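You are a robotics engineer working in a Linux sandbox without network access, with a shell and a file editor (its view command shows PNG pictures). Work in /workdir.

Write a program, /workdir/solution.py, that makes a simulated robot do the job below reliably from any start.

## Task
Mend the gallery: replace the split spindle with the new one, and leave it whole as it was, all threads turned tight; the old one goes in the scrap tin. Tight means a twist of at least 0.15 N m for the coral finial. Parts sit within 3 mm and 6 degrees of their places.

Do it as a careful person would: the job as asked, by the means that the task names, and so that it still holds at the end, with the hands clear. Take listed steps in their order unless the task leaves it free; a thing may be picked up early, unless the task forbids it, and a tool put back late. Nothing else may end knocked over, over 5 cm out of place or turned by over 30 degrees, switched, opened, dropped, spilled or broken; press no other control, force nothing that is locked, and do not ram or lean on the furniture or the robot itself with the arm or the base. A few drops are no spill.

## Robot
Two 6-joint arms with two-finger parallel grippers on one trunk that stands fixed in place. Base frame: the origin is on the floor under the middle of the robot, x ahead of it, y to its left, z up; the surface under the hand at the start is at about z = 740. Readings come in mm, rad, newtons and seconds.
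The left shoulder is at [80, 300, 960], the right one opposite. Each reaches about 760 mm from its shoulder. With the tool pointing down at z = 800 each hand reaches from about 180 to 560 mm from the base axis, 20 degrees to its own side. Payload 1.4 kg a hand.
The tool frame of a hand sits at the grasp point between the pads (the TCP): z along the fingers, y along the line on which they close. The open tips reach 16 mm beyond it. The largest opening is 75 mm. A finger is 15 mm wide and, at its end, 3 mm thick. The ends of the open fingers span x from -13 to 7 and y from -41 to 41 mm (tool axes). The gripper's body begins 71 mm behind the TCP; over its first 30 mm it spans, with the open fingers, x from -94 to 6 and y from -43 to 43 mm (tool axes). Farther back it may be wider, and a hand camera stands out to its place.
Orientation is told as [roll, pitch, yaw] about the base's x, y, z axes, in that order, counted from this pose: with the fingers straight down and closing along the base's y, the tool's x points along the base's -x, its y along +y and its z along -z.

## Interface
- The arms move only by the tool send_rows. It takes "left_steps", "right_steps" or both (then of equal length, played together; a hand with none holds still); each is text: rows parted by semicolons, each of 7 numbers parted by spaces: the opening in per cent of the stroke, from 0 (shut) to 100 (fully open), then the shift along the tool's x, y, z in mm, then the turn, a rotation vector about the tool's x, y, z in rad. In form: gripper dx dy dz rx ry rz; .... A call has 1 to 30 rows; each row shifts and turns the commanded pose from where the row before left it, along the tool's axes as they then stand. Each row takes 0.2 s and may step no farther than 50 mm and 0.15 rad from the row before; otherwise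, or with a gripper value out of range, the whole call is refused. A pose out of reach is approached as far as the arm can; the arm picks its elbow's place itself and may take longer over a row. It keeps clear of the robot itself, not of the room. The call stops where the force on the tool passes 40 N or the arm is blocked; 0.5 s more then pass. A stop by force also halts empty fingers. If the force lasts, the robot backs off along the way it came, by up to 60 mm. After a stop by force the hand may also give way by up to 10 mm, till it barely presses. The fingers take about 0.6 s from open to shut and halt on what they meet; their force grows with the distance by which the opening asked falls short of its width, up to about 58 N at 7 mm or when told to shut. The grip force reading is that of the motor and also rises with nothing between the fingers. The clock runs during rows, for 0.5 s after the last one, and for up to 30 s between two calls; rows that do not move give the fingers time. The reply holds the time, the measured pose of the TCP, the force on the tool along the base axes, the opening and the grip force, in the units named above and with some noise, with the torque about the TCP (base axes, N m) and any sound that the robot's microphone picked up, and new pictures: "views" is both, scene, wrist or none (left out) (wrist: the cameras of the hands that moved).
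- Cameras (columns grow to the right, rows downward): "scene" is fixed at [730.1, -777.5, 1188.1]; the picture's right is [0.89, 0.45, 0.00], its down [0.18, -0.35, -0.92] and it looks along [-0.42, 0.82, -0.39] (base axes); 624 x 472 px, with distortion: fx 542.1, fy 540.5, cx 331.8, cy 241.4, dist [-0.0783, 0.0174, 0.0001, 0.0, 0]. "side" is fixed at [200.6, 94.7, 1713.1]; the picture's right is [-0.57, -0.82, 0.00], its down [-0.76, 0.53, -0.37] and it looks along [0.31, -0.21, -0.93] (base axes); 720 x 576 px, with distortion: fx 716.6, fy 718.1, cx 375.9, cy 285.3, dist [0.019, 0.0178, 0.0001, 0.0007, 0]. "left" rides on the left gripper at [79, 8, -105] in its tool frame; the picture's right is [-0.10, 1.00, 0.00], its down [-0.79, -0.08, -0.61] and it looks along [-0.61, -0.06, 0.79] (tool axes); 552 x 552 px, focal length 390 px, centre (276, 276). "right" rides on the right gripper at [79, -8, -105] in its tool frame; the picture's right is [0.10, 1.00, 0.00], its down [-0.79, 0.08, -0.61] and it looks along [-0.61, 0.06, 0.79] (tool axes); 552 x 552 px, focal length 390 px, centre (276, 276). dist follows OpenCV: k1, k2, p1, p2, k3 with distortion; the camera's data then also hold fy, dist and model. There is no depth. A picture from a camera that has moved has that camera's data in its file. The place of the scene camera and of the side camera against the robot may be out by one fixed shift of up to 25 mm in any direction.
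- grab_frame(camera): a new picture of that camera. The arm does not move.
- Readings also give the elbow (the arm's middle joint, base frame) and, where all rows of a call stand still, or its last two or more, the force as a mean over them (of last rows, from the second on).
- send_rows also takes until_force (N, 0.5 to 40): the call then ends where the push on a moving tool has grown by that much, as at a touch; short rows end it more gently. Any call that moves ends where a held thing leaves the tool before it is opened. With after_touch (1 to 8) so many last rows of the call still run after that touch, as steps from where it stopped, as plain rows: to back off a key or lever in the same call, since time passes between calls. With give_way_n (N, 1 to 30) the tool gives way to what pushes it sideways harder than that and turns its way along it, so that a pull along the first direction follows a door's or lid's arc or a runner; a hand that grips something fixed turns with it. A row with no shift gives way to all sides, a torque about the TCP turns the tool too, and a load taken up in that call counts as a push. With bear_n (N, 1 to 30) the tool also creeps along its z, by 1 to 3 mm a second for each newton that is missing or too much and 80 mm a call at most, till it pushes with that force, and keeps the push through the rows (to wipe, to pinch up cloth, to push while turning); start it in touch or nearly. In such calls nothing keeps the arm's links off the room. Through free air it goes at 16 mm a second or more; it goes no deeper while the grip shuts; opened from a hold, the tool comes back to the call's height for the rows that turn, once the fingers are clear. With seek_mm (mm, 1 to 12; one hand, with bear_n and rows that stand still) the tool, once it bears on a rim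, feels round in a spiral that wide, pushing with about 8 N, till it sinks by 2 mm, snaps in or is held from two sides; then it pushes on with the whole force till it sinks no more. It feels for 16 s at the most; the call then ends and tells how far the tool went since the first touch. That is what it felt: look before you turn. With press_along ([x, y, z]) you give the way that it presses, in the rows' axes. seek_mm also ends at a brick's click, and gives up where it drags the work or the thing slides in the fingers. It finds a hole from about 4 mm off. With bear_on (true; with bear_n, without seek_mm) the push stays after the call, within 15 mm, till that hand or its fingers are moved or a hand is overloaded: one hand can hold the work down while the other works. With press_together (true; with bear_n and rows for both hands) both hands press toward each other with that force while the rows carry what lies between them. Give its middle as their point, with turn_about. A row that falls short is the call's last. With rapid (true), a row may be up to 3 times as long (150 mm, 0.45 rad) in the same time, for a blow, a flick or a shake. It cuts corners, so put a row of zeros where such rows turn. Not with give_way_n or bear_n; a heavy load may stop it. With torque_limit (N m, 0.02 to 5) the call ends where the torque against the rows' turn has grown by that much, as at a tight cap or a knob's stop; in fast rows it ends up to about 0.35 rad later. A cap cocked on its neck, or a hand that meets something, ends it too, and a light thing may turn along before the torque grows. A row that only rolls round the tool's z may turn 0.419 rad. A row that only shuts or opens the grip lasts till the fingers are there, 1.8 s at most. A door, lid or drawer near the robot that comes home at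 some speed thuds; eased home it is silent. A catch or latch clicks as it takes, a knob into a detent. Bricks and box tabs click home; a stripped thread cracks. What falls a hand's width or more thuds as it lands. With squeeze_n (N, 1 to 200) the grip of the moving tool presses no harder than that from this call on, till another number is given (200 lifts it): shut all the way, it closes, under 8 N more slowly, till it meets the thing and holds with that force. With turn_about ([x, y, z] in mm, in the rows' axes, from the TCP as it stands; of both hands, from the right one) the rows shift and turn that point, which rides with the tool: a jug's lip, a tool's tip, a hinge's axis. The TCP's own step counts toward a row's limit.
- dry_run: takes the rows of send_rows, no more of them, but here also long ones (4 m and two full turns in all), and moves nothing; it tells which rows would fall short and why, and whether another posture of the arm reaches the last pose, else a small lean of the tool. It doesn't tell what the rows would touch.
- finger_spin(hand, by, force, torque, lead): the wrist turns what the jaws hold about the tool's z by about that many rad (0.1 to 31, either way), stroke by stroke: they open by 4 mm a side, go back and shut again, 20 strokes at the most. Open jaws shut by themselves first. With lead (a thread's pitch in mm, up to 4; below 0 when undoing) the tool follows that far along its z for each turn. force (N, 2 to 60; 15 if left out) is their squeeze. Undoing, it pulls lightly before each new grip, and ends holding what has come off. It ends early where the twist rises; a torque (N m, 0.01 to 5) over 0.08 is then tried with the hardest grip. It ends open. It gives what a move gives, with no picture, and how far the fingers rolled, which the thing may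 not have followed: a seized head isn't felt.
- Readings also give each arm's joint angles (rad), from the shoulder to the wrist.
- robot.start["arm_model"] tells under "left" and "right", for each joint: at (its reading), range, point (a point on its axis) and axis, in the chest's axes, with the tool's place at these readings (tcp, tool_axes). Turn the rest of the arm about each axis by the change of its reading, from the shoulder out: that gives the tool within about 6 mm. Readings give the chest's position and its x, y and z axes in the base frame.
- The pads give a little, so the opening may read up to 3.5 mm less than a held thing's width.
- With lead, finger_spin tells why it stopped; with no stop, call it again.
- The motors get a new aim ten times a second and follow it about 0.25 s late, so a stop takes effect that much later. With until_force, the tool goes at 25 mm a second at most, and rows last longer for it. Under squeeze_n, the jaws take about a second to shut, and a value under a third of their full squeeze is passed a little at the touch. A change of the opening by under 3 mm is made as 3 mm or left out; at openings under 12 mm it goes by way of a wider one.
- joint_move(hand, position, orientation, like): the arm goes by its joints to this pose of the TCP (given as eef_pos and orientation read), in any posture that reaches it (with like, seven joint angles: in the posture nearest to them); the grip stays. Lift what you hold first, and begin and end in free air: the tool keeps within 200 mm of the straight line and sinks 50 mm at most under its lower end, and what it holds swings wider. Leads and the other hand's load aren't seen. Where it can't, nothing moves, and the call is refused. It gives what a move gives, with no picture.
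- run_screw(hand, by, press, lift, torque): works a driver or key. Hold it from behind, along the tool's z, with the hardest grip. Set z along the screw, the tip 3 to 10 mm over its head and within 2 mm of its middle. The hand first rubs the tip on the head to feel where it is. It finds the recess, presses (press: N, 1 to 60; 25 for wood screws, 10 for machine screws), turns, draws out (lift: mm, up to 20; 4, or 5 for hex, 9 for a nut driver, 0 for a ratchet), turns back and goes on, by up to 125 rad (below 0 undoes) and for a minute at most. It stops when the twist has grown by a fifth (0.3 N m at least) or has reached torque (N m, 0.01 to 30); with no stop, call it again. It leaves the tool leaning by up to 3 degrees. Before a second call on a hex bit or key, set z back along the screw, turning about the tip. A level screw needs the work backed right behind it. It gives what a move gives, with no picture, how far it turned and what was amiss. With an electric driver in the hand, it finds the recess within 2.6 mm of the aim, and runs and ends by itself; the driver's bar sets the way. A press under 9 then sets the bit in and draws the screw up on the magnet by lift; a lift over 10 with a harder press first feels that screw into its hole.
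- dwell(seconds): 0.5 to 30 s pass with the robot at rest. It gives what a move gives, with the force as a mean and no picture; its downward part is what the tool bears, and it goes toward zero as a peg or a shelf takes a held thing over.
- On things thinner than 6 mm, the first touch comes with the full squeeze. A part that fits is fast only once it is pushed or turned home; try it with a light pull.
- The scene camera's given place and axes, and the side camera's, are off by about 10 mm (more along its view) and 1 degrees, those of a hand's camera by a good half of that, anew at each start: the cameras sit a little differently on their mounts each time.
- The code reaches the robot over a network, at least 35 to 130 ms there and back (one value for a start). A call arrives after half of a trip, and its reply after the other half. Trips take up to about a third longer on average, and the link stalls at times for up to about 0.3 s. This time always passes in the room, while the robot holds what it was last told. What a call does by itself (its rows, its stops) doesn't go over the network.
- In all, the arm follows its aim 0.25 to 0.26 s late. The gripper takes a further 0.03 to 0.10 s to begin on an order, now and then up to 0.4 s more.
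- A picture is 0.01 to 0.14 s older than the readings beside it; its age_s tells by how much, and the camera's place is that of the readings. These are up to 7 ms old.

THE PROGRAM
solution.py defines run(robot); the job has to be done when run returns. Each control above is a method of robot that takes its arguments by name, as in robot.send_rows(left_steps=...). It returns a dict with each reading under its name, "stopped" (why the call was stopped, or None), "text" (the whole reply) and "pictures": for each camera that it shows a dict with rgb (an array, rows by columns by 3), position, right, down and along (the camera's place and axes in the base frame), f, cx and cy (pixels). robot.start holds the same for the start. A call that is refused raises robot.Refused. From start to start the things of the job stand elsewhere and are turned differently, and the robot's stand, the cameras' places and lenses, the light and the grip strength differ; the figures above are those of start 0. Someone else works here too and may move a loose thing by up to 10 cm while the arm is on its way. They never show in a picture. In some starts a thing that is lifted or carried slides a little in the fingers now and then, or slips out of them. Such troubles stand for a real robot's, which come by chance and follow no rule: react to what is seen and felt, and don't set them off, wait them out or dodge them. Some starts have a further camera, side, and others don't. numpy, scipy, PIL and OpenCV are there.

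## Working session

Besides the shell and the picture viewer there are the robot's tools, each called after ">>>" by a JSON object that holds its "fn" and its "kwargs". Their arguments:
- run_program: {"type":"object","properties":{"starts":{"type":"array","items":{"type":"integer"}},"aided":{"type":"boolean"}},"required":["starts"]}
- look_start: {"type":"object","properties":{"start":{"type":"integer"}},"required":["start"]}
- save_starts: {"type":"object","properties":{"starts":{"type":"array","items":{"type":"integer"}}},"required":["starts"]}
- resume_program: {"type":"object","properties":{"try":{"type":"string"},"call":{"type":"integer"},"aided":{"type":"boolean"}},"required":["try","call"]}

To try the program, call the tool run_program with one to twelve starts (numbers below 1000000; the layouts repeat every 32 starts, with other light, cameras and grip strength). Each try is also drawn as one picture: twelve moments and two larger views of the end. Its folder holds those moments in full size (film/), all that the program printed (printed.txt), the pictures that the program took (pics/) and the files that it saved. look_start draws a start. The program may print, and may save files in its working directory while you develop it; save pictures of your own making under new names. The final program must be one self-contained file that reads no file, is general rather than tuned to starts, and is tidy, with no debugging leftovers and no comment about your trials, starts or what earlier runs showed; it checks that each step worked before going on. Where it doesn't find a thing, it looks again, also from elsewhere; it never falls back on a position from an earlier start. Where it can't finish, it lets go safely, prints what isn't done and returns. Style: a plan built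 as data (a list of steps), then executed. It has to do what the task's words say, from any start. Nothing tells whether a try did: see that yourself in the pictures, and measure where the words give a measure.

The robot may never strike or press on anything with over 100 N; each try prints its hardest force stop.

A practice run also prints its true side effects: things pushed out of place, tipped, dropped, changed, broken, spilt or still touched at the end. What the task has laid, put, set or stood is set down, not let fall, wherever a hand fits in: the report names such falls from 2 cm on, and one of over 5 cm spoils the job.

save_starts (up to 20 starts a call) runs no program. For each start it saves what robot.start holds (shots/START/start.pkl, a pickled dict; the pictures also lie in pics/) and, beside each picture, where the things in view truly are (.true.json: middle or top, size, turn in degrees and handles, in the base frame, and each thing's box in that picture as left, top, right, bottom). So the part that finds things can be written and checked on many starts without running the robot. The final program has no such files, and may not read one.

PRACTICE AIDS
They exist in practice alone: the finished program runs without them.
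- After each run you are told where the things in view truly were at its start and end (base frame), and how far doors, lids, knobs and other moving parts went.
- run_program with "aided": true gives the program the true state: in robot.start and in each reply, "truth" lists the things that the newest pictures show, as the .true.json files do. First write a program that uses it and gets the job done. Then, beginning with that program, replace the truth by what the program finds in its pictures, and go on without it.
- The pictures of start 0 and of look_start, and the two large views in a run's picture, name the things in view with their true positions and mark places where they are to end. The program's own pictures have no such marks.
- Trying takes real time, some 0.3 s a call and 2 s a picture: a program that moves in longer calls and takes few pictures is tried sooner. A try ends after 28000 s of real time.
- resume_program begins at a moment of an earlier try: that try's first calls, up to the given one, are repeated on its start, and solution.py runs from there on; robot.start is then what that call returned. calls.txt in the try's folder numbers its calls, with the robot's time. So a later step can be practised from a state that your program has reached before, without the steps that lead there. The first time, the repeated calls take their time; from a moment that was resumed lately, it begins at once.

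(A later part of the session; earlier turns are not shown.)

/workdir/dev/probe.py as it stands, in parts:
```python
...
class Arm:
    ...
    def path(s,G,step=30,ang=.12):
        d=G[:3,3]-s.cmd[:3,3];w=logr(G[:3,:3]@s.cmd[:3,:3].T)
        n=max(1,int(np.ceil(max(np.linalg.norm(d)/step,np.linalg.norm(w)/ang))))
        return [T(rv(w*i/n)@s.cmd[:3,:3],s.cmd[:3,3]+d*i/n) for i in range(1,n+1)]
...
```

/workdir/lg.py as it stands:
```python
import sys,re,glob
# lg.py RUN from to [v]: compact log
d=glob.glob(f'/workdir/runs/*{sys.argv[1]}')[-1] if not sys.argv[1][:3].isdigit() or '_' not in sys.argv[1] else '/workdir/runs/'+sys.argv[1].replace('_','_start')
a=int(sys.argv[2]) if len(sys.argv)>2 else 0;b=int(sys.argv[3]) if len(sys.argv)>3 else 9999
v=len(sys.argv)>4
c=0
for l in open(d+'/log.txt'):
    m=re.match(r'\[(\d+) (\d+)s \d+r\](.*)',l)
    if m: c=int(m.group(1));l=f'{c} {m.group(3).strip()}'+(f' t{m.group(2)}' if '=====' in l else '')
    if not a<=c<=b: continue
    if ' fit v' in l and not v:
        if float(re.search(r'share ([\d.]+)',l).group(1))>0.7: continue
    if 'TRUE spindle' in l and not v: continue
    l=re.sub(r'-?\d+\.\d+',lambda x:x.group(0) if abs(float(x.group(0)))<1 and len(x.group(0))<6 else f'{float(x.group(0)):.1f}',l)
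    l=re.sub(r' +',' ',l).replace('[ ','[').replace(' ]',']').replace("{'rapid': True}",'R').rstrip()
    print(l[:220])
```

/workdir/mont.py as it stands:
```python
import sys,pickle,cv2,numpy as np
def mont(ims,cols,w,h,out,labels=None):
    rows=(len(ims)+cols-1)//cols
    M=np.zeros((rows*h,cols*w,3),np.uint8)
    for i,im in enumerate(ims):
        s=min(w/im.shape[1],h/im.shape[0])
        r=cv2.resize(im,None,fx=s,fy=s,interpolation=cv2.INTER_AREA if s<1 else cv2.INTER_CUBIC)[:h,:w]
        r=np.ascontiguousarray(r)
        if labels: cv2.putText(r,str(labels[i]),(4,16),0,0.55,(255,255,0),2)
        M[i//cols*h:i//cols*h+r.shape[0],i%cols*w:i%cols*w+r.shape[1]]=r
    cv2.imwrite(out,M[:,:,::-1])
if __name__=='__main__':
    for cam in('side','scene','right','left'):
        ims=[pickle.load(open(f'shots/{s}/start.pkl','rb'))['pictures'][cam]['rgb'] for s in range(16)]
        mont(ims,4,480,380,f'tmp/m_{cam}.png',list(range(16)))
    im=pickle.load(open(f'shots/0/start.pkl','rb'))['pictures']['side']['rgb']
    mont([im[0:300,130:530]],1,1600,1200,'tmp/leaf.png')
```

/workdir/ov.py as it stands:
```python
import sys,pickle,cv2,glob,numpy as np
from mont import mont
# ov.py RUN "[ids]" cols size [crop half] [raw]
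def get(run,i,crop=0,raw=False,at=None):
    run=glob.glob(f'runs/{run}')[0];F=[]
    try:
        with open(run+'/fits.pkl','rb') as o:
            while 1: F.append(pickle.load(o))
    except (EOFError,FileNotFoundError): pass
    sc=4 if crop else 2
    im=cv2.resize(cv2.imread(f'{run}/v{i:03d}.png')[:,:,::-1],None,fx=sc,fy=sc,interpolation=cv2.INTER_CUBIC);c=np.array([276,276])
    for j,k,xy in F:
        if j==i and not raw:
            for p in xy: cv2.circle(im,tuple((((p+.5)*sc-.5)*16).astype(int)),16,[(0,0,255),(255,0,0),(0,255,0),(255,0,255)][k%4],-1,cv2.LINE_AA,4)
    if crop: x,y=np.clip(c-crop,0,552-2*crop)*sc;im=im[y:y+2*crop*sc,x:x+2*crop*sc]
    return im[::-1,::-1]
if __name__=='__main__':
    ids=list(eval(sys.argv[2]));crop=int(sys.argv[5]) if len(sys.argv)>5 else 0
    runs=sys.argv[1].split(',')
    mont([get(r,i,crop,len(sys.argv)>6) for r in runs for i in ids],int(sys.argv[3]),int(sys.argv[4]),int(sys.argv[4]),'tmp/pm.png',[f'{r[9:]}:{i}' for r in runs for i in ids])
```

```bash
cd /workdir && python3 lg.py 014_97 9 400 | grep -v "TRUE\|reach<" | cut -c1-170
```

```text
9 ===== end real 34 cpu 5 t21
9 turning left 25.0 -49.7 88.3
10 r travel<use 12 pad [286.9 -475.8 296.2] err [-2.1 -1.2 0.27] F [0.9 0.5 -0.6] [-0.04 0.02 -0.01] op 75.0 0.0
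11 l travel<come_to 14 pad [140.2 -0.95 176.0] err [0.24 -0.93 -1.5] F [-3.5 1.8 -0.4] [0. -0.01 0.02] op 39.0 0.0
12 confirm right finial [139.9 0.13 130.1 0.05 0.01 -0.01]
14 height [0.13 0.04 -0.18] lean 0.1 miss [-0.4 -1.1 -0.23] drift [0.12 -0.14 -0.05]
15 l unscrew<run 9 pad [139.3 -0.02 152.] err [-0.61 -0.01 0.12] F [2.2 -1.1 1.5] [-0.07 0.08 -0.06] op 23.3 39.9 R
17 height [0.09 -0.01 0.08] lean 0.1 miss [0.07 0.45 1.1] drift [0.11 -0.28 0.02]
18 l unscrew<run 9 pad [139.3 -1.1 152.5] err [-0.67 -1.0 0.53] F [-0.2 0.4 0.5] [-0.11 -0.06 0.] op 23.4 36.3 R
20 height [0.1 -0.04 0.41] lean 0.3 miss [-1.2 0.61 0.59] drift [-0. -0.27 0.03]
21 l unscrew<run 9 pad [139.3 -1.9 154.1] err [-0.67 -1.9 1.8] F [1. -0.6 0.8] [-0.04 0.13 0.04] op 23.5 46.5 R
23 height [0.07 0. 0.79] lean 0.1 miss [-0.64 0.54 0.71] drift [0.03 -0.26 0.03]
24 l unscrew<run 9 pad [139.1 -0.93 153.6] err [-0.95 -0.92 0.93] F [-3.6 2.5 0.5] [-0.21 -0.15 0.02] op 23.3 35.8 R
26 height [0.26 -0.09 1.2] lean 0.1 miss [-1.5 -0.23 0.08] drift [-0.09 -0.26 0.03]
28 height [0.13 -0.09 1.2] lean 0.1 miss [-1.3 -1.3 -3.5] drift [-0.05 -0.21 0.04]
30 height [0.14 -0.09 1.2] lean 0.1 miss [-1.3 0.01 -1.5] drift [-0.04 -0.17 0.03]
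31 l unscrew<run 9 pad [139.1 -1.3 151.4] err [-0.92 -1.3 -1.7] F [-4.2 2.6 -1.3] [-0.18 -0.33 -0.01] op 23.6 46.5 R
33 height [0.39 -0.2 1.5] lean 0.0 miss [-0.21 0.25 0.25] drift [-0.08 0.09 0.04]
34 l unscrew<run 9 pad [139.1 -0.33 153.3] err [-0.89 -0.32 -0.06] F [-0.1 0.5 0.] [0.19 0.19 0.] op 23.5 36.2 R
36 height [0.25 -0.03 2.0] lean 0.0 miss [-0.49 -0.75 -1.5] drift [-0.14 -0.08 0.02]
37 l unscrew<run 9 pad [139.3 -0.72 153.5] err [-0.72 -0.71 -0.31] F [-1.4 1.6 -1.5] [0.08 0.12 -0.03] op 23.4 36.0 R
39 height [0.24 -0.05 2.3] lean 0.1 miss [-1.1 1.1 -0.12] drift [-0.24 0.01 0.05]
40 l unscrew<run 9 pad [139.3 -1.6 154.7] err [-0.66 -1.5 0.61] F [-1.5 1.7 -1.2] [-0.1 0.01 -0.07] op 23.6 46.7 R
42 height [0.22 0.03 2.8] lean 0.1 miss [-1.8 -0.56 -0.53] drift [-0.27 -0.09 0.06]
44 height [0.19 0.02 2.8] lean 0.1 miss [-0.45 -0.91 -1.5] drift [-0.26 -0.06 0.05]
45 l unscrew<run 9 pad [139.5 -0.36 153.3] err [-0.49 -0.35 -1.4] F [0.4 1. 0.5] [-0.02 0.06 0.02] op 23.3 35.4 R
47 height [0.31 -0. 3.1] lean 0.1 miss [-1.1 -0.91 0.65] drift [-0.37 -0.04 0.06]
48 l unscrew<run 9 pad [139.3 -0.58 156.1] err [-0.75 -0.56 1.1] F [-1. 0.6 -0.2] [0.06 0.03 -0.05] op 23.6 36.3 R
50 height [0.27 0. 3.5] lean 0.2 miss [-0.71 -0.07 0.14] drift [-0.29 -0.03 0.08]
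51 l unscrew<run 9 pad [139.3 -1.1 155.7] err [-0.66 -1.1 0.36] F [-3.7 1.7 -0.2] [-0.04 -0.19 -0.01] op 23.5 35.9 R
53 height [0.33 -0.12 3.9] lean 0.2 miss [-0.4 -0.03 0.65] drift [-0.32 -0.11 0.06]
54 l unscrew<run 9 pad [139.5 -1.4 156.5] err [-0.52 -1.4 0.73] F [-0.7 0.8 0.7] [0.15 0.27 -0.03] op 23.4 36.3 R
56 height [0.29 0.13 4.2] lean 0.3 miss [-1.3 -1.6 -1.2] drift [-0.35 0.04 0.14]
58 height [0.27 0.12 4.3] lean 0.4 miss [1.7 0.13 -1.8] drift [-0.42 -0.05 0.12]
60 height [0.37 -0. 4.3] lean 0.1 miss [-0.16 -1.1 -3.2] drift [-0.45 -0.07 0.1]
62 l unscrew<run 9 pad [139.6 0.73 155.7] err [-0.37 0.7 -0.51] F [-2.6 3.3 -0.4] [-0.14 -0.14 -0.01] op 23.6 46.7 R
64 height [0.38 -0.11 4.6] lean 0.4 miss [-0.08 -1.2 -0.] drift [-0.56 -0.07 0.04]
65 l unscrew<run 9 pad [139.6 -0.51 156.8] err [-0.43 -0.53 0.31] F [0.7 0.3 -0.4] [-0.03 0.05 -0.01] op 23.3 35.9 R
66 l comes_up<unscrew 3 pad [139.4 -0.45 157.1] err [-0.07 0.07 -6.8] F [-0.9 2.6 -3.] [-0.1 -0.07 -0.03] op 23.3 35.6
66 rise 0.2
68 height [0.36 -0.14 5.0] lean 0.5 miss [0.31 -0.35 -0.24] drift [-0.57 0.17 -0.]
69 l unscrew<run 9 pad [139.7 -0.89 157.3] err [-0.32 -0.88 0.43] F [-3.1 4.2 -0.1] [-0.31 -0.38 -0.03] op 23.6 36.4 R
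70 l comes_up<unscrew 3 pad [139.9 -1.2 158.2] err [0.28 -0.27 -6.2] F [-0.7 1.9 -4.2] [0. -0.05 -0.02] op 23.6 36.3
70 rise 0.8
72 height [0.49 -0.05 5.5] lean 0.2 miss [-0.79 0.15 -1.5] drift [-0.75 0.63 0.15]
73 l unscrew<run 9 pad [139.6 -1.4 157.0] err [-0.43 -1.4 -0.45] F [0.3 0.2 0.1] [-0.04 0.04 -0.06] op 23.5 47.0 R
74 l comes_up<unscrew 3 pad [140.2 -2.9 162.6] err [0.67 -1.5 -1.4] F [-0.5 0. 0.3] [-0.02 0. -0.01] op 23.5 46.8
74 rise 5.6
75 l unscrew<run 4 pad [141.4 -1.1 176.4] err [1.5 -1.1 -0.11] F [-1.8 1.5 -0.8] [0.02 0.03 -0.02] op 23.5 46.7
76 load right finial [142.4 -1.2 155.3 0.95 -0.19 88.0] lean 0.9
77 l travel<bring 8 pad [86.8 -77.3 84.3] err [2.0 -1.9 -1.2] F [0. 0.6 1.2] [0. 0.01 0.04] op 23.5 47.3
78 load right finial [85.8 -75.0 64.3 -0.54 0.38 59.5] lean 0.6
79 l set_down<unscrew 8 pad [85.5 -77.4 60.4] err [0.78 -1.8 2.9] F [-0.9 0. 4.6] [0.01 0.02 -0.02] op 23.5 47.3
80 l let_go<set_down 8 pad [86.9 -78.6 95.4] err [1.4 -1.2 0.55] F [1.1 -1.1 -0.9] [-0.01 -0.01 0.02] op 36.5 0.0
81 confirm right finial [85.5 -79.3 40.2 0.1 -0.19 59.7]
81 turning left 25.0 -49.7 88.3
82 l travel<take 4 pad [86.2 -79.8 95.9] err [0.74 -0.33 -0.3] F [-0.8 0.1 0.9] [0.02 -0.03 0.01] op 39.5 0.1
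83 confirm right finial [85.6 -79.3 40.1 0.09 -0.28 59.7]
84 l take<screw_on 7 pad [85.7 -80.4 59.2] err [0.26 -0.95 -2.3] F [0.5 0.4 0.1] [0.01 -0.01 0.] op 39.5 0.1
85 confirm right finial [85.7 -79.1 39.8 -0.08 -0.28 59.7]
86 l take<screw_on 6 pad [85.0 -78.9 60.6] err [-0.48 -0.13 -1.7] F [0.3 0.6 0.6] [0. 0.02 0.05] op 39.5 0.1
87 confirm right finial [85.8 -79.1 39.7 -0.15 -0.26 59.7]
88 l take<screw_on 1 pad [85.0 -78.5 59.9] err [-0.42 0.08 -2.5] F [-0.7 0.3 0.1] [0.01 0.01 0.02] op 23.4 35.8 {'squeeze_n': 200}
89 l take<screw_on 6 pad [86.3 -79.0 85.0] err [0.66 0.04 -1.2] F [-0.2 -0.4 -0.2] [0.01 -0.02 -0.01] op 23.4 36.0
90 load right finial [86.5 -77.8 64.6 0.17 0.05 59.9] lean 0.2
91 l travel<bring 7 pad [139.1 -1.3 172.6] err [0.05 -1.0 -2.3] F [-0.6 0.5 0.1] [-0.02 -0.03 0.01] op 23.4 36.5
92 load right finial [139.7 -2.3 153.5 -0.05 0.35 29.9] lean 0.4
93 l enter<screw_on 8 pad [139.8 -0.55 155.9] err [0.71 -0.33 3.1] F [-0.2 0.1 1.8] [-0.07 0.01 0.] op 23.4 36.3
93 dab [0. 0.] [140.7 -0.32 136.1]
94 load right finial [140.4 0.05 136.2 0.08 0.12 30.1] lean 0.1
96 height [0.07 0.25 5.5] lean 0.1 miss [0.7 -0.5 -0.76] drift [-1.2 0.66 0.24]
97 l stroke<run 9 pad [139.5 1.7 155.9] err [-0.46 1.6 -0.63] F [-0.3 -0.1 0.5] [0.06 -0.06 0.04] op 24.1 9.9 {'rapid': True, 'squeeze_n': 8}
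99 height [0.14 0.24 5.1] lean 0.3 miss [1.2 -1.6 -0.88] drift [-1.1 0.56 0.27]
101 height [0.04 0.63 5.1] lean 0.4 miss [1.0 -3.2 -2.3] drift [-1.1 0.41 0.24]
103 height [0.12 0.41 5.0] lean 0.5 miss [1.5 -2.8 -1.1] drift [-1.1 0.38 0.23]
105 l stroke<run 9 pad [139.1 0.48 156.2] err [-0.93 0.46 0.09] F [-1.6 0.1 0.1] [-0.01 0.03 0.03] op 24.1 5.7 {'rapid': True, 'squeeze_n': 8}
107 height [0.18 0.2 4.7] lean 0.1 miss [-0.86 0.26 -0.55] drift [-1.3 0.86 0.32]
108 l stroke<run 9 pad [139.7 0.79 156.0] err [-0.26 0.76 0.19] F [-1.5 1. 0.] [-0.01 0.05 0.02] op 24.1 8.2 {'rapid': True, 'squeeze_n': 8}
110 height [0.16 0.34 4.3] lean 0.2 miss [-0.19 -3.0 0.52] drift [-1.3 0.64 0.28]
112 height [0.02 0.54 4.3] lean 0.6 miss [1.2 -3.6 -0.14] drift [-1.2 0.44 0.25]
114 height [0.11 0.34 4.3] lean 0.4 miss [-0.17 -1.9 -0.63] drift [-1.2 0.4 0.25]
116 l stroke<run 9 pad [139.3 0.35 155.4] err [-0.64 0.34 0.02] F [-4. 1.2 0.9] [0.03 -0.1 0.05] op 24.2 7.2 {'rapid': True, 'squeeze_n': 8}
118 height [0.17 0.14 4.0] lean 0.1 miss [0.45 0.58 0.25] drift [-1.4 0.87 0.31]
119 l stroke<run 9 pad [139.6 1.2 154.2] err [-0.34 1.2 -0.89] F [-2.5 -0.7 -0.5] [-0.01 -0.06 0.02] op 24.1 4.9 {'rapid': True, 'squeeze_n': 8}
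121 height [0.05 0.28 3.5] lean 0.1 miss [0.95 -1.3 0.12] drift [-1.3 0.78 0.27]
122 l stroke<run 9 pad [138.5 1.7 153.9] err [-1.5 1.7 -0.72] F [-2. 0.3 0.6] [0.04 0.03 0.02] op 24.4 7.9 {'rapid': True, 'squeeze_n': 8}
124 height [0.1 0.27 3.2] lean 0.1 miss [0.58 -2.7 -0.63] drift [-1.3 0.85 0.23]
126 height [-0.07 0.62 3.3] lean 0.1 miss [0.67 -4.1 -1.6] drift [-1.2 0.66 0.2]
128 height [0.02 0.32 3.2] lean 0.2 miss [-0.63 -1.3 -2.4] drift [-1.2 0.58 0.21]
129 l stroke<run 9 pad [139.6 0.57 154.7] err [-0.41 0.55 0.39] F [-4.2 2.5 0.5] [-0.02 -0.1 -0.01] op 23.9 9.1 {'rapid': True, 'squeeze_n': 8}
131 height [0.14 0.23 2.9] lean 0.1 miss [0.57 -0.06 0.67] drift [-1.4 0.61 0.31]
132 l stroke<run 9 pad [139.4 0.47 153.6] err [-0.52 0.44 -0.37] F [2.5 0.8 -0.9] [-0.02 0.01 0.04] op 24.2 8.2 {'rapid': True, 'squeeze_n': 8}
134 height [0.17 0.22 2.4] lean 0.1 miss [0.12 -1.9 1.6] drift [-1.4 0.8 0.31]
136 height [0.08 0.61 2.4] lean 0.2 miss [1.8 -3.3 -0.14] drift [-1.3 0.64 0.24]
138 height [0.06 0.34 2.5] lean 0.1 miss [0.47 -0.7 -1.6] drift [-1.3 0.56 0.24]
139 l stroke<run 9 pad [139.4 -0.05 151.3] err [-0.52 -0.05 -2.4] F [-1.5 0.7 0.] [0.01 -0.05 -0.03] op 24.2 6.0 {'rapid': True, 'squeeze_n': 8}
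141 height [0.15 0.15 2.1] lean 0.0 miss [1.0 -0.73 1.7] drift [-1.4 0.97 0.27]
142 l stroke<run 9 pad [139.2 0.73 153.5] err [-0.76 0.72 0.24] F [-1.3 0.4 0.] [0.01 0. 0.06] op 24.0 7.6 {'rapid': True, 'squeeze_n': 8}
144 height [0.13 0.33 1.5] lean 0.0 miss [0.26 -1.6 -0.] drift [-1.4 1.1 0.26]
146 height [-0.11 0.61 1.8] lean 0.2 miss [0.42 -3.1 -3.5] drift [-1.3 0.78 0.23]
148 height [0.06 0.47 1.6] lean 0.1 miss [1.6 -1.3 4.0] drift [-1.3 0.68 0.22]
150 l stroke<run 9 pad [138.6 0.79 152.2] err [-1.4 0.77 -0.57] F [-2.3 0.2 -0.5] [0.02 -0.07 0.01] op 24.2 6.6 {'rapid': True, 'squeeze_n': 8}
152 height [0.16 0.27 1.2] lean 0.0 miss [0.4 -0.68 0.77] drift [-1.4 0.91 0.32]
153 l stroke<run 9 pad [139.2 0.89 152.2] err [-0.72 0.87 -0.02] F [-1. 0.6 0.6] [0.02 -0.03 0.06] op 24.1 5.3 {'rapid': True, 'squeeze_n': 8}
155 height [0.14 0.37 0.9] lean 0.0 miss [1.2 -1.7 -0.49] drift [-1.4 0.89 0.28]
157 height [0.04 0.8 0.86] lean 0.1 miss [1.5 -3.7 -0.4] drift [-1.3 0.76 0.22]
159 height [0.1 0.6 0.79] lean 0.1 miss [0.57 -1.7 -1.1] drift [-1.3 0.69 0.22]
161 l stroke<run 9 pad [139.5 0.13 152.7] err [-0.4 0.12 0.86] F [-3.3 1. -0.4] [0.01 -0.04 0.03] op 24.3 6.6 {'rapid': True, 'squeeze_n': 8}
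163 height [0.18 0.25 0.53] lean 0.0 miss [-0.03 0.47 0.38] drift [-1.4 1.0 0.29]
164 l stroke<run 9 pad [139.0 1.7 152.4] err [-0.97 1.7 0.74] F [-3.7 1.8 0.8] [-0.01 -0.12 0.02] op 23.8 9.5 {'rapid': True, 'squeeze_n': 8}
166 height [0.16 0.35 0.11] lean 0.1 miss [-0.02 -2.4 -1.1] drift [-1.4 1.0 0.27]
168 height [-0.05 0.75 0.21] lean 0.0 miss [1.1 -2.5 -2.5] drift [-1.3 0.74 0.23]
170 height [0.08 0.45 0.06] lean 0.1 miss [2. -1.7 1.3] drift [-1.3 0.72 0.23]
172 l stroke<run 9 pad [139.5 0.32 150.9] err [-0.51 0.3 -0.61] F [0.7 -1.4 -0.7] [0.05 0.03 0.07] op 24.3 7.8 {'rapid': True, 'squeeze_n': 8}
174 height [0.11 0.32 -0.26] lean 0.1 miss [-0.17 1.1 0.1] drift [-1.3 0.85 0.22]
175 l stroke<run 9 pad [140.4 0.34 152.4] err [0.37 0.32 0.94] F [-1.4 -0.1 0.3] [0. -0.01 0.09] op 24.2 6.5 {'rapid': True, 'squeeze_n': 8}
177 height [0.18 0.33 -0.46] lean 0.1 miss [-0.01 -1.2 0.24] drift [-1.5 1.1 0.26]
178 l stroke<run 9 pad [138.9 0.91 150.5] err [-1.1 0.88 -0.99] F [-4.9 0.3 0.8] [0. -0.1 0.06] op 24.1 7.2 {'rapid': True, 'squeeze_n': 8}
180 height [0.08 0.49 -0.64] lean 0.1 miss [1.2 -1.2 0.3] drift [-1.4 0.65 0.32]
181 l stroke<run 9 pad [139.0 2.1 151.6] err [-1.0 2.1 0.16] F [-3.9 1.2 0.2] [-0.01 -0.08 0.17] op 24.1 8.3 {'rapid': True, 'squeeze_n': 12}
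183 height [0.11 0.4 -0.41] lean 0.0 miss [0.54 -2.4 -0.38] drift [-1.4 0.84 0.23]
185 height [0.05 0.7 -0.58] lean 0.1 miss [2.9 -3.8 1.6] drift [-1.4 0.64 0.22]
187 height [0.08 0.49 -0.47] lean 0.1 miss [0.85 -1.2 -2.1] drift [-1.4 0.65 0.22]
188 l stroke<run 9 pad [139.9 -0.91 152.8] err [-0.1 -0.92 1.3] F [1.4 0.2 0.3] [0.02 0.06 0.16] op 23.8 13.8 {'rapid': True, 'squeeze_n': 16}
190 height [0.18 0.36 -0.55] lean 0.0 miss [0.3 -0.48 0.46] drift [-1.6 0.97 0.33]
191 l stroke<run 9 pad [140.6 -0.11 151.6] err [0.55 -0.15 0.12] F [-1.8 0.2 -0.6] [0. -0.17 0.19] op 23.5 19.7 {'rapid': True, 'squeeze_n': 24}
193 height [0.15 0.32 -0.34] lean 0.1 miss [-0.18 -1.6 0.63] drift [-1.6 0.89 0.29]
195 height [0.02 0.71 -0.59] lean 0.1 miss [1.7 -4.2 1.2] drift [-1.5 0.61 0.27]
197 height [0.06 0.55 -0.49] lean 0.1 miss [0.61 -1.9 -1.1] drift [-1.4 0.54 0.27]
199 l stroke<run 9 pad [138.9 0.75 150.9] err [-1.1 0.74 -0.54] F [-2.6 0.3 -0.2] [0.02 -0.04 0.11] op 23.6 29.1 {'rapid': True, 'squeeze_n': 32}
201 height [0.16 0.27 -0.57] lean 0.0 miss [1.5 0.98 -0.69] drift [-1.6 0.94 0.36]
203 height [-0.03 0.77 -0.43] lean 0.1 miss [1.8 -3.1 -1.8] drift [-1.5 0.72 0.31]
205 height [0.06 0.61 -0.53] lean 0.1 miss [0.71 -2.3 -0.61] drift [-1.5 0.67 0.29]
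207 l stroke<run 9 pad [138.2 1.1 151.4] err [-1.8 1.1 -0.06] F [-1.7 0.4 -0.2] [0.09 0.15 0.42] op 23.4 41.5 {'rapid': True, 'squeeze_n': 45}
209 height [0.13 -0.04 0.23] lean 0.1 miss [-0.26 0.37 -2.0] drift [-1.5 0.66 0.26]
210 l creep<run 1 pad [139.0 1.2 151.3] err [0.02 -0.68 -0.86] F [2.5 -1.3 0.6] [0.15 0.01 0.06] op 23.3 41.1 {'squeeze_n': 45}
211 l creep<run 2 pad [139.7 -0.37 150.9] err [-0.34 -0.35 -0.82] F [-0.2 2.2 0.5] [-0.11 -0.03 -0.03] op 23.3 41.3
212 l creep<run 2 pad [139.7 -0.36 151.] err [-0.35 -0.29 -0.72] F [0.5 -0.1 0.5] [-0.03 0.04 -0.17] op 23.3 41.8
213 l creep<run 2 pad [139.6 -0.36 150.9] err [-0.41 -0.29 -0.82] F [-1. 2.5 0.] [-0.07 0.04 -0.27] op 23.3 41.7
214 l creep<run 2 pad [139.7 -0.39 151.0] err [-0.34 -0.29 -0.72] F [0.6 0.7 -0.7] [0.03 -0.03 -0.29] op 23.3 41.9
215 l creep<run 2 pad [139.7 -0.43 151.0] err [-0.32 -0.36 -0.75] F [-0.4 1.8 0.2] [0.04 0.06 -0.33] op 23.3 41.8
216 l creep<run 2 pad [139.6 -0.41 150.9] err [-0.46 -0.3 -0.83] F [-1.1 0.6 0.2] [0.04 -0.01 -0.36] op 23.3 41.8
217 l creep<run 2 pad [139.6 -0.45 151.0] err [-0.45 -0.36 -0.75] F [0.7 1. -0.7] [0.06 0.13 -0.38] op 23.4 42.5
218 l creep<run 2 pad [139.2 -0.4 150.9] err [-0.86 -0.3 -0.83] F [-0.4 0.5 0.1] [0.12 0.1 -0.4] op 23.4 42.2
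219 l creep<run 2 pad [139.2 -0.46 150.8] err [-0.85 -0.36 -0.85] F [0.9 1.4 -0.7] [0.01 0.04 -0.4] op 23.4 42.2
220 l creep<run 2 pad [139.2 -0.48 150.8] err [-0.77 -0.36 -0.93] F [-0.2 1.9 -0.1] [0.06 0.12 -0.42] op 23.4 42.7
221 l creep<run 2 pad [139.2 -0.54 150.7] err [-0.75 -0.43 -1.0] F [-0.6 1.3 -1.3] [0.08 0.09 -0.38] op 23.4 43.1
222 l creep<run 2 pad [139.3 -0.54 150.9] err [-0.67 -0.43 -0.83] F [0.5 0.7 1.5] [0.04 0.09 -0.43] op 23.5 42.2
223 l creep<run 2 pad [139.2 -0.58 150.8] err [-0.8 -0.49 -0.96] F [0.4 1.3 0.9] [0.04 0.15 -0.41] op 23.5 42.6
224 l creep<run 2 pad [139.3 -0.59 150.8] err [-0.71 -0.49 -0.93] F [-0.6 0.6 0.6] [0. 0.08 -0.41] op 23.5 42.1
226 height [0.37 0.06 -0.25] lean 0.2 miss [2.0 -3.2 -0.76] drift [-1.1 0.46 0.22]
228 height [0.38 0.03 -0.18] lean 0.2 miss [1.1 -1.8 -2.1] drift [-1.1 0.47 0.21]
230 height [0.38 -0.02 -0.31] lean 0.2 miss [1.2 -2.4 -2.4] drift [-1.1 0.48 0.21]
```

```bash
cd /workdir && python3 lg.py 014_96 9 400 | grep  "creep\|!!\|stroke\|turning\|height" | sed -E 's/pad \[[^]]*\] //; s/drift.*//; s/ err \[[^]]*\]//; s/\{.*squeeze_n.:/sq/' | awk '$1>125' | cut -c1-100; grep -h '!!' runs/014_*/log.txt | cut -c1-200 | head
```

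```text
126 r creep<run 2 F [-0.7 0.4 0.4] [-0.08 -0.07 0.15] op 23.4 40.2
127 r creep<run 2 F [0.2 0.6 0.1] [-0.04 -0.02 0.12] op 23.4 39.8
128 r creep<run 2 F [-0.9 0.5 -0.1] [-0.12 -0.11 0.13] op 23.4 39.6
129 r creep<run 2 F [-1.4 0.1 0.3] [-0.09 -0.03 0.16] op 23.4 39.0
130 r creep<run 2 F [-1.5 -0.4 0.8] [-0.12 -0.06 0.16] op 23.4 39.3
131 r creep<run 2 F [-0.5 -0.2 0.9] [-0.13 -0.05 0.2] op 23.4 40.0
132 r creep<run 2 F [-0.3 1.4 0.1] [-0.14 -0.04 0.17] op 23.4 39.5
133 r creep<run 2 F [-1.7 0.7 -0.5] [-0.12 -0.03 0.12] op 23.4 39.2
134 r creep<run 2 F [-1. -0.8 0.] [-0.03 -0.03 0.14] op 23.4 39.4
135 r creep<run 2 F [-0.4 0.8 0.5] [-0.18 0. 0.14] op 23.4 38.8
136 r creep<run 2 F [-1.4 -1. -0.4] [0.11 0.05 0.15] op 23.4 38.6
137 r creep<run 2 F [0.3 0.4 -0.1] [0.01 -0.01 0.19] op 23.2 38.7
138 r creep<run 2 F [0.6 0.7 0.] [-0.09 0.03 0.17] op 23.2 38.7
139 r creep<run 2 F [-1.1 0.5 -0.3] [-0.05 0.05 0.17] op 23.2 38.1
140 r creep<run 2 F [-0.7 -0.9 0.3] [-0.09 0.05 0.22] op 23.2 38.0
141 r creep<run 2 F [0.6 0.5 0.8] [-0.05 0.08 0.2] op 23.2 38.3
142 r creep<run 2 F [-0.6 -0.7 -0.4] [-0.02 0.11 0.24] op 23.2 38.5
143 r creep<run 2 F [-1.5 -0.2 -0.8] [-0.12 0.1 0.2] op 23.2 38.4
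144 r creep<run 2 F [-1.2 0.2 0.4] [-0.13 0.1 0.22] op 23.2 38.3
145 r creep<run 2 F [-0.2 -0.7 0.1] [-0.07 0.1 0.23] op 23.2 38.4
146 r creep<run 2 F [-0.2 -1. 1.] [0. 0.09 0.29] op 23.2 38.4
147 r creep<run 2 F [-1.1 0.4 0.3] [-0.06 0.12 0.25] op 23.2 38.1
148 r creep<run 2 F [-0.2 -1.4 -0.8] [0.04 0.04 0.29] op 23.2 38.4
149 r reach<creep 4 F [0. 0.2 -0.7] [-0.02 0.01 0.02] op 39.1 0.1 R
150 height [0.04 0.29 -0.44] lean 0.1 miss [0.14 0.02 -1.5] 
151 r creep<run 1 F [0.2 0.8 0.5] [-0.05 -0.05 0.05] op 23.6 40.2 sq 45}
152 r creep<run 2 F [0.5 1.1 0.] [-0.23 -0.01 -0.15] op 23.6 40.1
153 r creep<run 2 F [-0.4 0.4 -0.1] [0.06 0.01 -0.15] op 23.6 40.4
154 r creep<run 2 F [0.2 0.7 -0.1] [-0.04 -0.01 -0.18] op 23.6 39.7
155 r creep<run 2 F [0.8 0.5 0.6] [0.08 0.01 -0.17] op 23.6 40.0
156 r creep<run 2 F [-0.4 1.9 0.9] [0.03 -0.02 -0.14] op 23.6 39.7
157 r creep<run 2 F [-0.1 0.6 0.6] [-0.14 -0.01 -0.31] op 23.4 38.9
158 r creep<run 2 F [0.2 0.3 0.2] [0.09 -0.01 -0.18] op 23.4 39.3
159 r creep<run 2 F [0.4 0.9 0.1] [0.01 0.03 -0.19] op 23.4 39.2
160 r creep<run 2 F [-0.7 0.4 0.8] [0.08 0. -0.16] op 23.4 39.1
161 r creep<run 2 F [2.4 0.2 0.6] [0. 0.02 -0.25] op 23.4 38.7
162 r creep<run 2 F [-0.9 -0.5 -0.2] [-0.06 0.08 -0.18] op 23.4 38.6
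163 r creep<run 2 F [0. 0.7 -0.4] [0.03 -0.05 -0.2] op 23.4 38.2
164 r creep<run 2 F [0.4 1.2 -0.4] [-0.22 -0.05 -0.17] op 23.4 38.2
165 r creep<run 2 F [-0.9 -0.1 -0.4] [0.04 0.03 -0.2] op 23.2 37.9
166 r reach<creep 3 F [-1. 0.3 -0.4] [0.01 0.01 -0.01] op 39.1 0.0 R
167 height [-0.03 0.19 -0.4] lean 0.0 miss [0.87 0.37 -0.55] 
168 r creep<run 1 F [2.7 -0.9 0.1] [0.11 0.21 0.03] op 23.8 40.1 sq 45}
169 r creep<run 2 F [-0.2 0.5 -0.7] [-0.06 0.03 0.17] op 23.8 40.0
170 r creep<run 2 F [1.2 -0.5 0.6] [-0.09 0.07 0.26] op 23.8 39.6
171 r creep<run 2 F [-0.7 -1. 0.6] [0.17 -0.06 0.3] op 23.8 39.7
172 r creep<run 2 F [-0.9 -1. 0.4] [-0.01 -0.04 0.3] op 23.8 39.2
173 r creep<run 2 F [-0.1 -0.6 0.5] [-0.06 -0.03 0.3] op 23.8 40.4
174 r creep<run 2 F [-1.3 -0.4 0.2] [0.09 -0.02 0.31] op 23.8 40.0
175 r creep<run 2 F [-0.7 -0.5 -0.3] [-0.03 0.05 0.3] op 23.8 39.8
176 r creep<run 2 F [0.2 -0.5 1.] [-0.05 0.08 0.31] op 23.8 40.1
177 r creep<run 2 F [-1.2 -0.2 -0.2] [-0.15 0. 0.23] op 23.6 39.2
178 r creep<run 2 F [-1. -0.7 0.2] [-0.11 0. 0.23] op 23.6 38.8
179 r creep<run 2 F [0.3 -0.8 -0.5] [-0.09 0.04 0.28] op 23.6 38.7
180 r creep<run 2 F [-1.4 -0.6 0.1] [-0.09 -0.02 0.21] op 23.4 38.0
181 r creep<run 2 F [-1. 0.1 0.2] [0. -0.01 0.16] op 23.4 37.6
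182 r creep<run 2 F [-1.2 -1.2 -0.1] [0.08 0.01 0.17] op 23.4 37.6
183 r creep<run 2 F [-0.1 -1.6 1.5] [0.1 -0.03 0.25] op 23.4 37.6
184 r creep<run 2 F [-0.9 0. 0.7] [0. 0.07 0.27] op 23.4 38.2
185 r creep<run 2 F [-1.8 -1.9 0.2] [0.07 -0.04 0.45] op 23.4 37.7
186 r creep<run 2 F [-1. 0.1 0.6] [0. 0.07 0.32] op 23.4 38.0
187 r creep<run 2 F [-0.2 -1.6 0.8] [-0.06 0.14 0.42] op 23.4 37.8
188 r creep<run 2 F [0.5 -0.9 0.2] [-0.08 0.08 0.38] op 23.4 37.3
189 r creep<run 2 F [0.4 -1.4 -0.1] [0.06 0.05 0.39] op 23.6 38.6
190 r creep<run 2 F [-1.3 -1.5 -0.2] [0.08 0.07 0.42] op 23.4 37.8
191 r creep<run 2 F [-0.2 -1.1 -0.4] [0.03 0.02 0.46] op 23.6 38.6
192 r creep<run 2 F [-2. -0.3 0.3] [0.13 0.02 0.38] op 23.6 39.3
193 r creep<run 2 F [-0.8 -0.2 -0.1] [-0.04 0.12 0.26] op 23.8 39.5
194 r creep<run 2 F [-0.7 -0.4 1.] [0. 0.07 0.34] op 23.8 39.3
195 r creep<run 2 F [-1.3 -1.2 0.] [0. 0.03 0.32] op 23.8 39.5
196 r creep<run 2 F [-1.4 0.1 -0.4] [-0.07 0.09 0.28] op 23.8 40.0
197 r creep<run 2 F [-1.5 0.1 0.1] [0.05 0.01 0.19] op 23.8 40.1
198 r creep<run 2 F [-0.8 -0.1 0.5] [0.01 -0.01 0.12] op 23.6 39.0
200 height [0.24 0.13 -0.07] lean 0.1 miss [-0.33 1.8 0.74] 
202 height [0.64 0.13 0.08] lean 0.2 miss [-2.3 0.04 -0.7] 
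204 height [0.42 0.19 0.] lean 0.2 miss [-0.69 0.52 -1.6] 
```

```bash
cd /workdir && python3 lg.py 014_99 9 400 | grep  "creep\|!!\|stroke\|turning" | grep -v "reach<" | sed -E 's/pad \[[^]]*\] //; s/drift.*//; s/ err \[[^]]*\]//; s/\{.*squeeze_n.:/sq/' | tail -26 | cut -c1-100; python3 lg.py 014_100 9 14 v | cut -c1-200 | head -14;  python3 lg.py 014_132 62 66 v | cut -c1-200 | head -22
```

```text
163 r stroke<run 11 F [0.3 -0.5 0.3] [0. 0.04 0.04] op 24.3 6.8 sq 8}
171 r stroke<run 11 F [1.3 0.5 -0.1] [0. 0.06 0.04] op 24.3 5.9 sq 8}
178 r stroke<run 11 F [-0.9 -0.2 0.3] [0.02 -0.05 0.03] op 24.6 6.1 sq 8}
186 r stroke<run 11 F [2.2 -0.1 0.9] [-0.01 0.1 -0.02] op 24.3 9.8 sq 8}
189 r stroke<run 11 F [2.2 -0.4 0.9] [0.01 0.03 0.03] op 24.3 5.6 sq 8}
194 r stroke<run 11 F [-0.7 0. -1.7] [0.01 0.03 0.03] op 24.3 6.2 sq 8}
199 r stroke<run 11 F [0.5 -1.1 -0.3] [-0.02 0.02 0.04] op 24.0 8.3 sq 12}
202 r stroke<run 11 F [-0.7 -0.4 -0.5] [0.02 0.07 0.04] op 23.7 13.8 sq 16}
205 r stroke<run 11 F [-2.5 -1.7 -0.1] [0.07 -0.09 0.21] op 23.7 21.4 sq 24}
210 r stroke<run 11 F [0.1 -1.3 -1.1] [-0.03 0.09 0.24] op 23.7 27.9 sq 32}
215 r stroke<run 11 F [-0.5 0.4 -0.7] [0.04 -0.03 0.21] op 23.4 38.7 sq 45}
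218 r creep<run 1 F [-0.1 -0.1 -0.4] [-0.02 0.01 -0.05] op 23.1 39.0 sq 45}
219 r creep<run 2 F [0.1 0.1 0.] [-0.02 0.03 -0.08] op 23.1 38.9
220 r creep<run 2 F [0.1 0. -0.2] [0.01 -0.07 -0.2] op 23.1 39.4
221 r creep<run 2 F [1. 1.1 -0.2] [0.04 0.03 -0.26] op 23.1 39.5
222 r creep<run 2 F [1.3 0.9 0.3] [-0.02 0.05 -0.25] op 23.1 39.2
223 r creep<run 2 F [0.6 0.7 -0.8] [0. 0.16 -0.27] op 23.4 39.5
224 r creep<run 2 F [-1.6 0. 0.2] [-0.02 -0.02 -0.28] op 23.4 39.8
225 r creep<run 2 F [0.1 0.8 0.] [0.04 0.1 -0.37] op 23.4 39.6
226 r creep<run 2 F [-0.1 0.8 0.1] [-0.07 0.1 -0.33] op 23.4 39.7
227 r creep<run 2 F [0.9 1. -0.3] [0.05 0.09 -0.3] op 23.4 39.8
228 r creep<run 2 F [-0.3 0.2 -0.3] [0.01 0.12 -0.32] op 23.4 38.9
229 r creep<run 2 F [-0.9 0.5 -0.8] [0.04 0.09 -0.29] op 23.4 39.5
230 r creep<run 2 F [1.1 0.1 -0.4] [0.06 0.09 -0.24] op 23.4 39.1
231 r creep<run 2 F [-0.3 0.7 -0.1] [0.02 0.13 -0.3] op 23.4 39.3
232 r creep<run 2 F [-0.2 -0.1 0.8] [0.08 0.08 -0.28] op 23.4 39.7
9 fit v6 teal 18 share 0.93 n 524 off [-9.1 34.4 -20.8 0.16 -3.0 1.1]
9 fit v6 wood 11 share 0.94 n 470 off [-4.1 3.6 -3.4 0.01 0.86 0.54]
9 ===== end real 32 cpu 6 t20
9 turning left 30.0 -38.8 63.2
10 r travel<use 12 pad [231.1 -480.3 310.5] err [-0.99 0.53 -0.99] F [0. 0. 0.7] [-0.01 -0.05 -0.04] op 75.0 0.1
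11 l travel<come_to 15 pad [146.6 2.1 178.6] err [6.6 2.1 1.0] F [-2.5 1.7 -1.1] [0. 0. 0.] op 39.1 0.2
12 fit v7 teal 18 share 0.21 n 408 off [-3.0 -2.5 -6.6 -0.76 -0.43 0.38]
12 fit v7 wood 11 share 0.38 n 499 off [-8.5 10.3 -5.1 -0.18 -2.5 1.4]
12 fit v7 coral 1 share 0.15 n 235 off [0.08 0.15 0.04 0.02 -0.02 0.]
12 confirm right finial [140.1 0.15 130.0 0.02 -0.02 0.]
12 Traceback (most recent call last):
 File "/workdir/dev/wrap.py", line 81, in run
 try: main(robot)
 ~~~~^^^^^^^
62 l reach<unscrew 6 pad [139.6 -0.04 152.3] err [-0.37 -0.03 -1.6] F [1.1 0.2 0.3] [0.03 0.03 0.] op 38.2 0.2
63 fit v29 teal 17 share 0.89 n 342 off [2.0 -0.73 0.84 0.27 0.11 -0.33]
63 fit v29 wood 11 share 0.95 n 403 off [0.22 -0.04 0.06 0.04 -0.05 -0.1]
63 fit v29 coral 1 share 0.97 n 273 off [-0.04 0.14 -0.26 -0.12 0.02 0.]
63 height [-0.04 0.14 2.2] lean 0.1 miss [1.2 -0.09 0.65] drift [0.16 0.06 -0.02]
64 l unscrew<run 8 pad [139.7 -0.16 153.9] err [-0.37 -0.12 -0.08] F [-1.7 1.2 -0.2] [-0.04 -0.14 -0.04] op 23.0 33.7 R
65 l reach<unscrew 8 pad [139.4 0.23 149.8] err [-0.54 0.25 -4.2] F [-3.1 1.5 0.8] [0.01 0.02 0.02] op 39.2 0.1 R
66 TRUE coral finial [140. -0. 150.] tilt 0 yaw -119.0
66 fit v30 teal 17 share 0.41 n 409 off [-2.3 0.01 -4.9 -0.16 -0.27 0.85]
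66 fit v30 wood 11 share 0.30 n 420 off [-1.1 -0.33 -1.7 0.28 -0.46 -0.24]
66 fit v30 coral 1 share 0.33 n 268 off [-0.52 -0.49 2.3 0.08 -0.1 -0.]
66 Traceback (most recent call last):
 File "/workdir/dev/wrap.py", line 81, in run
 try: main(robot)
 ~~~~^^^^^^^
 File "solution.py", line 10, in run
 job.unscrew(*m.PLAN[3][1:])
 ~~~~~~~~~~~^^^^^^^^^^^^^^^^
 File "/workdir/src/e_job.py", line 450, in unscrew
 turning.reach(turning.low)
 ~~~~~~~~~~~~~^^^^^^^^^^^^^
 File "/workdir/src/e_job.py", line 102, in reach
```

```bash
cd /workdir && python3 - <<'E'
import sys
sys.path.insert(0,'.')
from ov import get
from mont import mont
mont([get('014_start100',7),get('014_start132',30),get('014_start132',29)],3,600,600,'tmp/pm.png',['100:7','132:30','132:29'])
E
python3 lg.py 014_100 0 9 v | cut -c1-200; python3 lg.py 014_96 110 126 | grep  "creep\|!!\|stroke\|turning\|height" | sed -E 's/pad \[[^]]*\] //; s/drift.*//; s/ err \[[^]]*\]//; s/\{.*squeeze_n.:/sq/'; grep "TRUE coral" runs/014_start96/log.txt | tail -12
```

```text
0 fit v1 hand 4 share 0.86 n 538 off [3.3 2.0 2. -0.69 -0.42 -0.3]
0 fit v1 hand 4 share 0.83 n 577 off [0.12 -0.04 -0. -0.02 -0.05 0.02]
0 fit v2 hand 4 share 0.83 n 560 off [1.5 -0.58 8.7 -0.53 0.59 0.6]
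0 fit v2 hand 4 share 0.85 n 535 off [-0.03 -0.05 0.01 -0.02 0.01 0.01]
0 ===== 0 find_gallery [] real 1 t0
1 r find_gallery<steps 13 pad [268.5 -369. 1048.9] err [-1.5 1. -1.1] F [-0.1 -0.3 -0.8] [-0.02 -0.01 -0.01] op 75.0 0.1
2 l find_gallery<steps 13 pad [268.5 369.0 1049.3] err [-1.5 -1. -0.66] F [-0.2 -0.6 0.9] [0.02 -0.01 0.] op 75.0 0.1
3 fit v3 teal 18 share 0.80 n 353 off [-13.9 -26.5 10.0 -5.1 0.83 1.6]
3 fit v3 wood 11 share 0.96 n 376 off [-0.55 -0.94 -2.9 -0.04 0.14 -0.05]
4 l travel<find_gallery 13 pad [-38.0 -73.2 256.3] err [0.64 -0.39 -1.7] F [-0.6 0.5 -0.6] [0.01 0.03 0.01] op 75.0 0.0
5 fit v4 teal 18 share 0.90 n 834 off [6.5 -7.2 -7.0 2.4 0.03 -0.81]
5 fit v4 wood 11 share 0.92 n 157 off [0.28 -0.39 -0.24 -0.05 0.09 0.05]
6 l travel<use 13 pad [-274.9 39.4 298.4] err [0.13 0.14 0.99] F [0. 0.5 0.2] [0. 0.04 0.] op 75.0 0.0
7 fit v5 teal 18 share 0.83 n 465 off [-7.8 122.2 16.5 7.8 0.41 6.1]
7 fit v5 wood 11 share 0.65 n 450 off [10.0 -8.1 8.0 -1.2 -0.9 -0.22]
8 r travel<find_gallery 12 pad [52.2 -219.5 256.7] err [1.6 3.3 -1.3] F [0.8 -1.4 0.1] [0. -0.02 0.01] op 75.0 0.1
9 fit v6 teal 18 share 0.93 n 524 off [-9.1 34.4 -20.8 0.16 -3.0 1.1]
9 fit v6 wood 11 share 0.94 n 470 off [-4.1 3.6 -3.4 0.01 0.86 0.54]
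9 ===== end real 32 cpu 6 t20
9 turning left 30.0 -38.8 63.2
110 height [0.18 0.06 1.3] lean 0.2 miss [0.14 0.28 -0.61] 
111 r stroke<run 11 F [-1.2 -1.2 -0.4] [0. 0. 0.02] op 24.3 7.0 sq 8}
112 r reach<stroke 10 F [-0.6 0.7 0.1] [0.01 -0.05 -0.02] op 38.4 0.0 R
113 height [0.23 0.02 0.89] lean 0.2 miss [-0.26 0.56 -0.3] 
114 r stroke<run 10 F [-2.1 -0.2 -0.2] [0.05 -0.06 0.] op 23.9 9.1 sq 8}
115 r reach<stroke 10 F [-0.3 0.1 0.7] [0.03 0. -0.04] op 38.8 0.0 R
116 height [0.21 0.01 0.38] lean 0.1 miss [0.09 1.0 0.54] 
117 r stroke<run 11 F [-1.5 0.1 -0.2] [0.05 0.03 0.09] op 23.9 6.8 sq 8}
118 r reach<stroke 10 F [0.2 -0.6 0.6] [-0.04 0. 0.01] op 39.0 0.0 R
119 height [0.17 0.02 0.05] lean 0.1 miss [1.3 0.48 -0.13] 
120 r stroke<run 11 F [-1.9 0.1 0.9] [0.01 -0.07 0.] op 24.1 7.5 sq 8}
121 r reach<creep 6 F [0. 0.4 0.3] [0. -0.02 0.01] op 39.1 0.1 R
122 height [0.11 0.23 -0.39] lean 0.0 miss [0.46 0.05 -0.74] 
123 r creep<run 1 F [1.2 0.7 -0.3] [-0.09 -0.04 0.] op 23.4 39.3 sq 45}
124 r creep<run 2 F [0.1 0.7 -0.1] [-0.07 -0.03 0.08] op 23.4 39.7
125 r creep<run 2 F [-0.6 -0.2 -0.1] [-0.06 -0.05 0.11] op 23.4 39.5
126 r creep<run 2 F [-0.7 0.4 0.4] [-0.08 -0.07 0.15] op 23.4 40.2
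[76 141s 309r]   TRUE coral finial [139.   0. 166.] tilt 1 yaw 257.0
[78 143s 315r]   TRUE coral finial [140.   1. 153.] tilt 0 yaw 257.0
[80 146s 321r]   TRUE coral finial [-140.    0.  147.] tilt 0 yaw 0.0
[83 153s 335r]   TRUE coral finial [140.   1. 152.] tilt 0 yaw 89.0
[89 168s 366r]   TRUE coral finial [140.   1. 151.] tilt 0 yaw 114.0
[92 175s 380r]   TRUE coral finial [-140.    0.  147.] tilt 0 yaw 0.0
[98 190s 409r]   TRUE coral finial [140.   1. 150.] tilt 0 yaw -28.0
[104 204s 436r]   TRUE coral finial [140.   1. 149.] tilt 0 yaw -4.0
[107 211s 451r]   TRUE coral finial [-140.    0.  147.] tilt 0 yaw 0.0
[110 218s 467r]   TRUE coral finial [140.   1. 148.] tilt 0 yaw 21.0
[116 231s 494r]   TRUE coral finial [140.   1. 147.] tilt 0 yaw 48.0
[119 238s 509r]   TRUE coral finial [-140.    0.  147.] tilt 0 yaw 0.0
```

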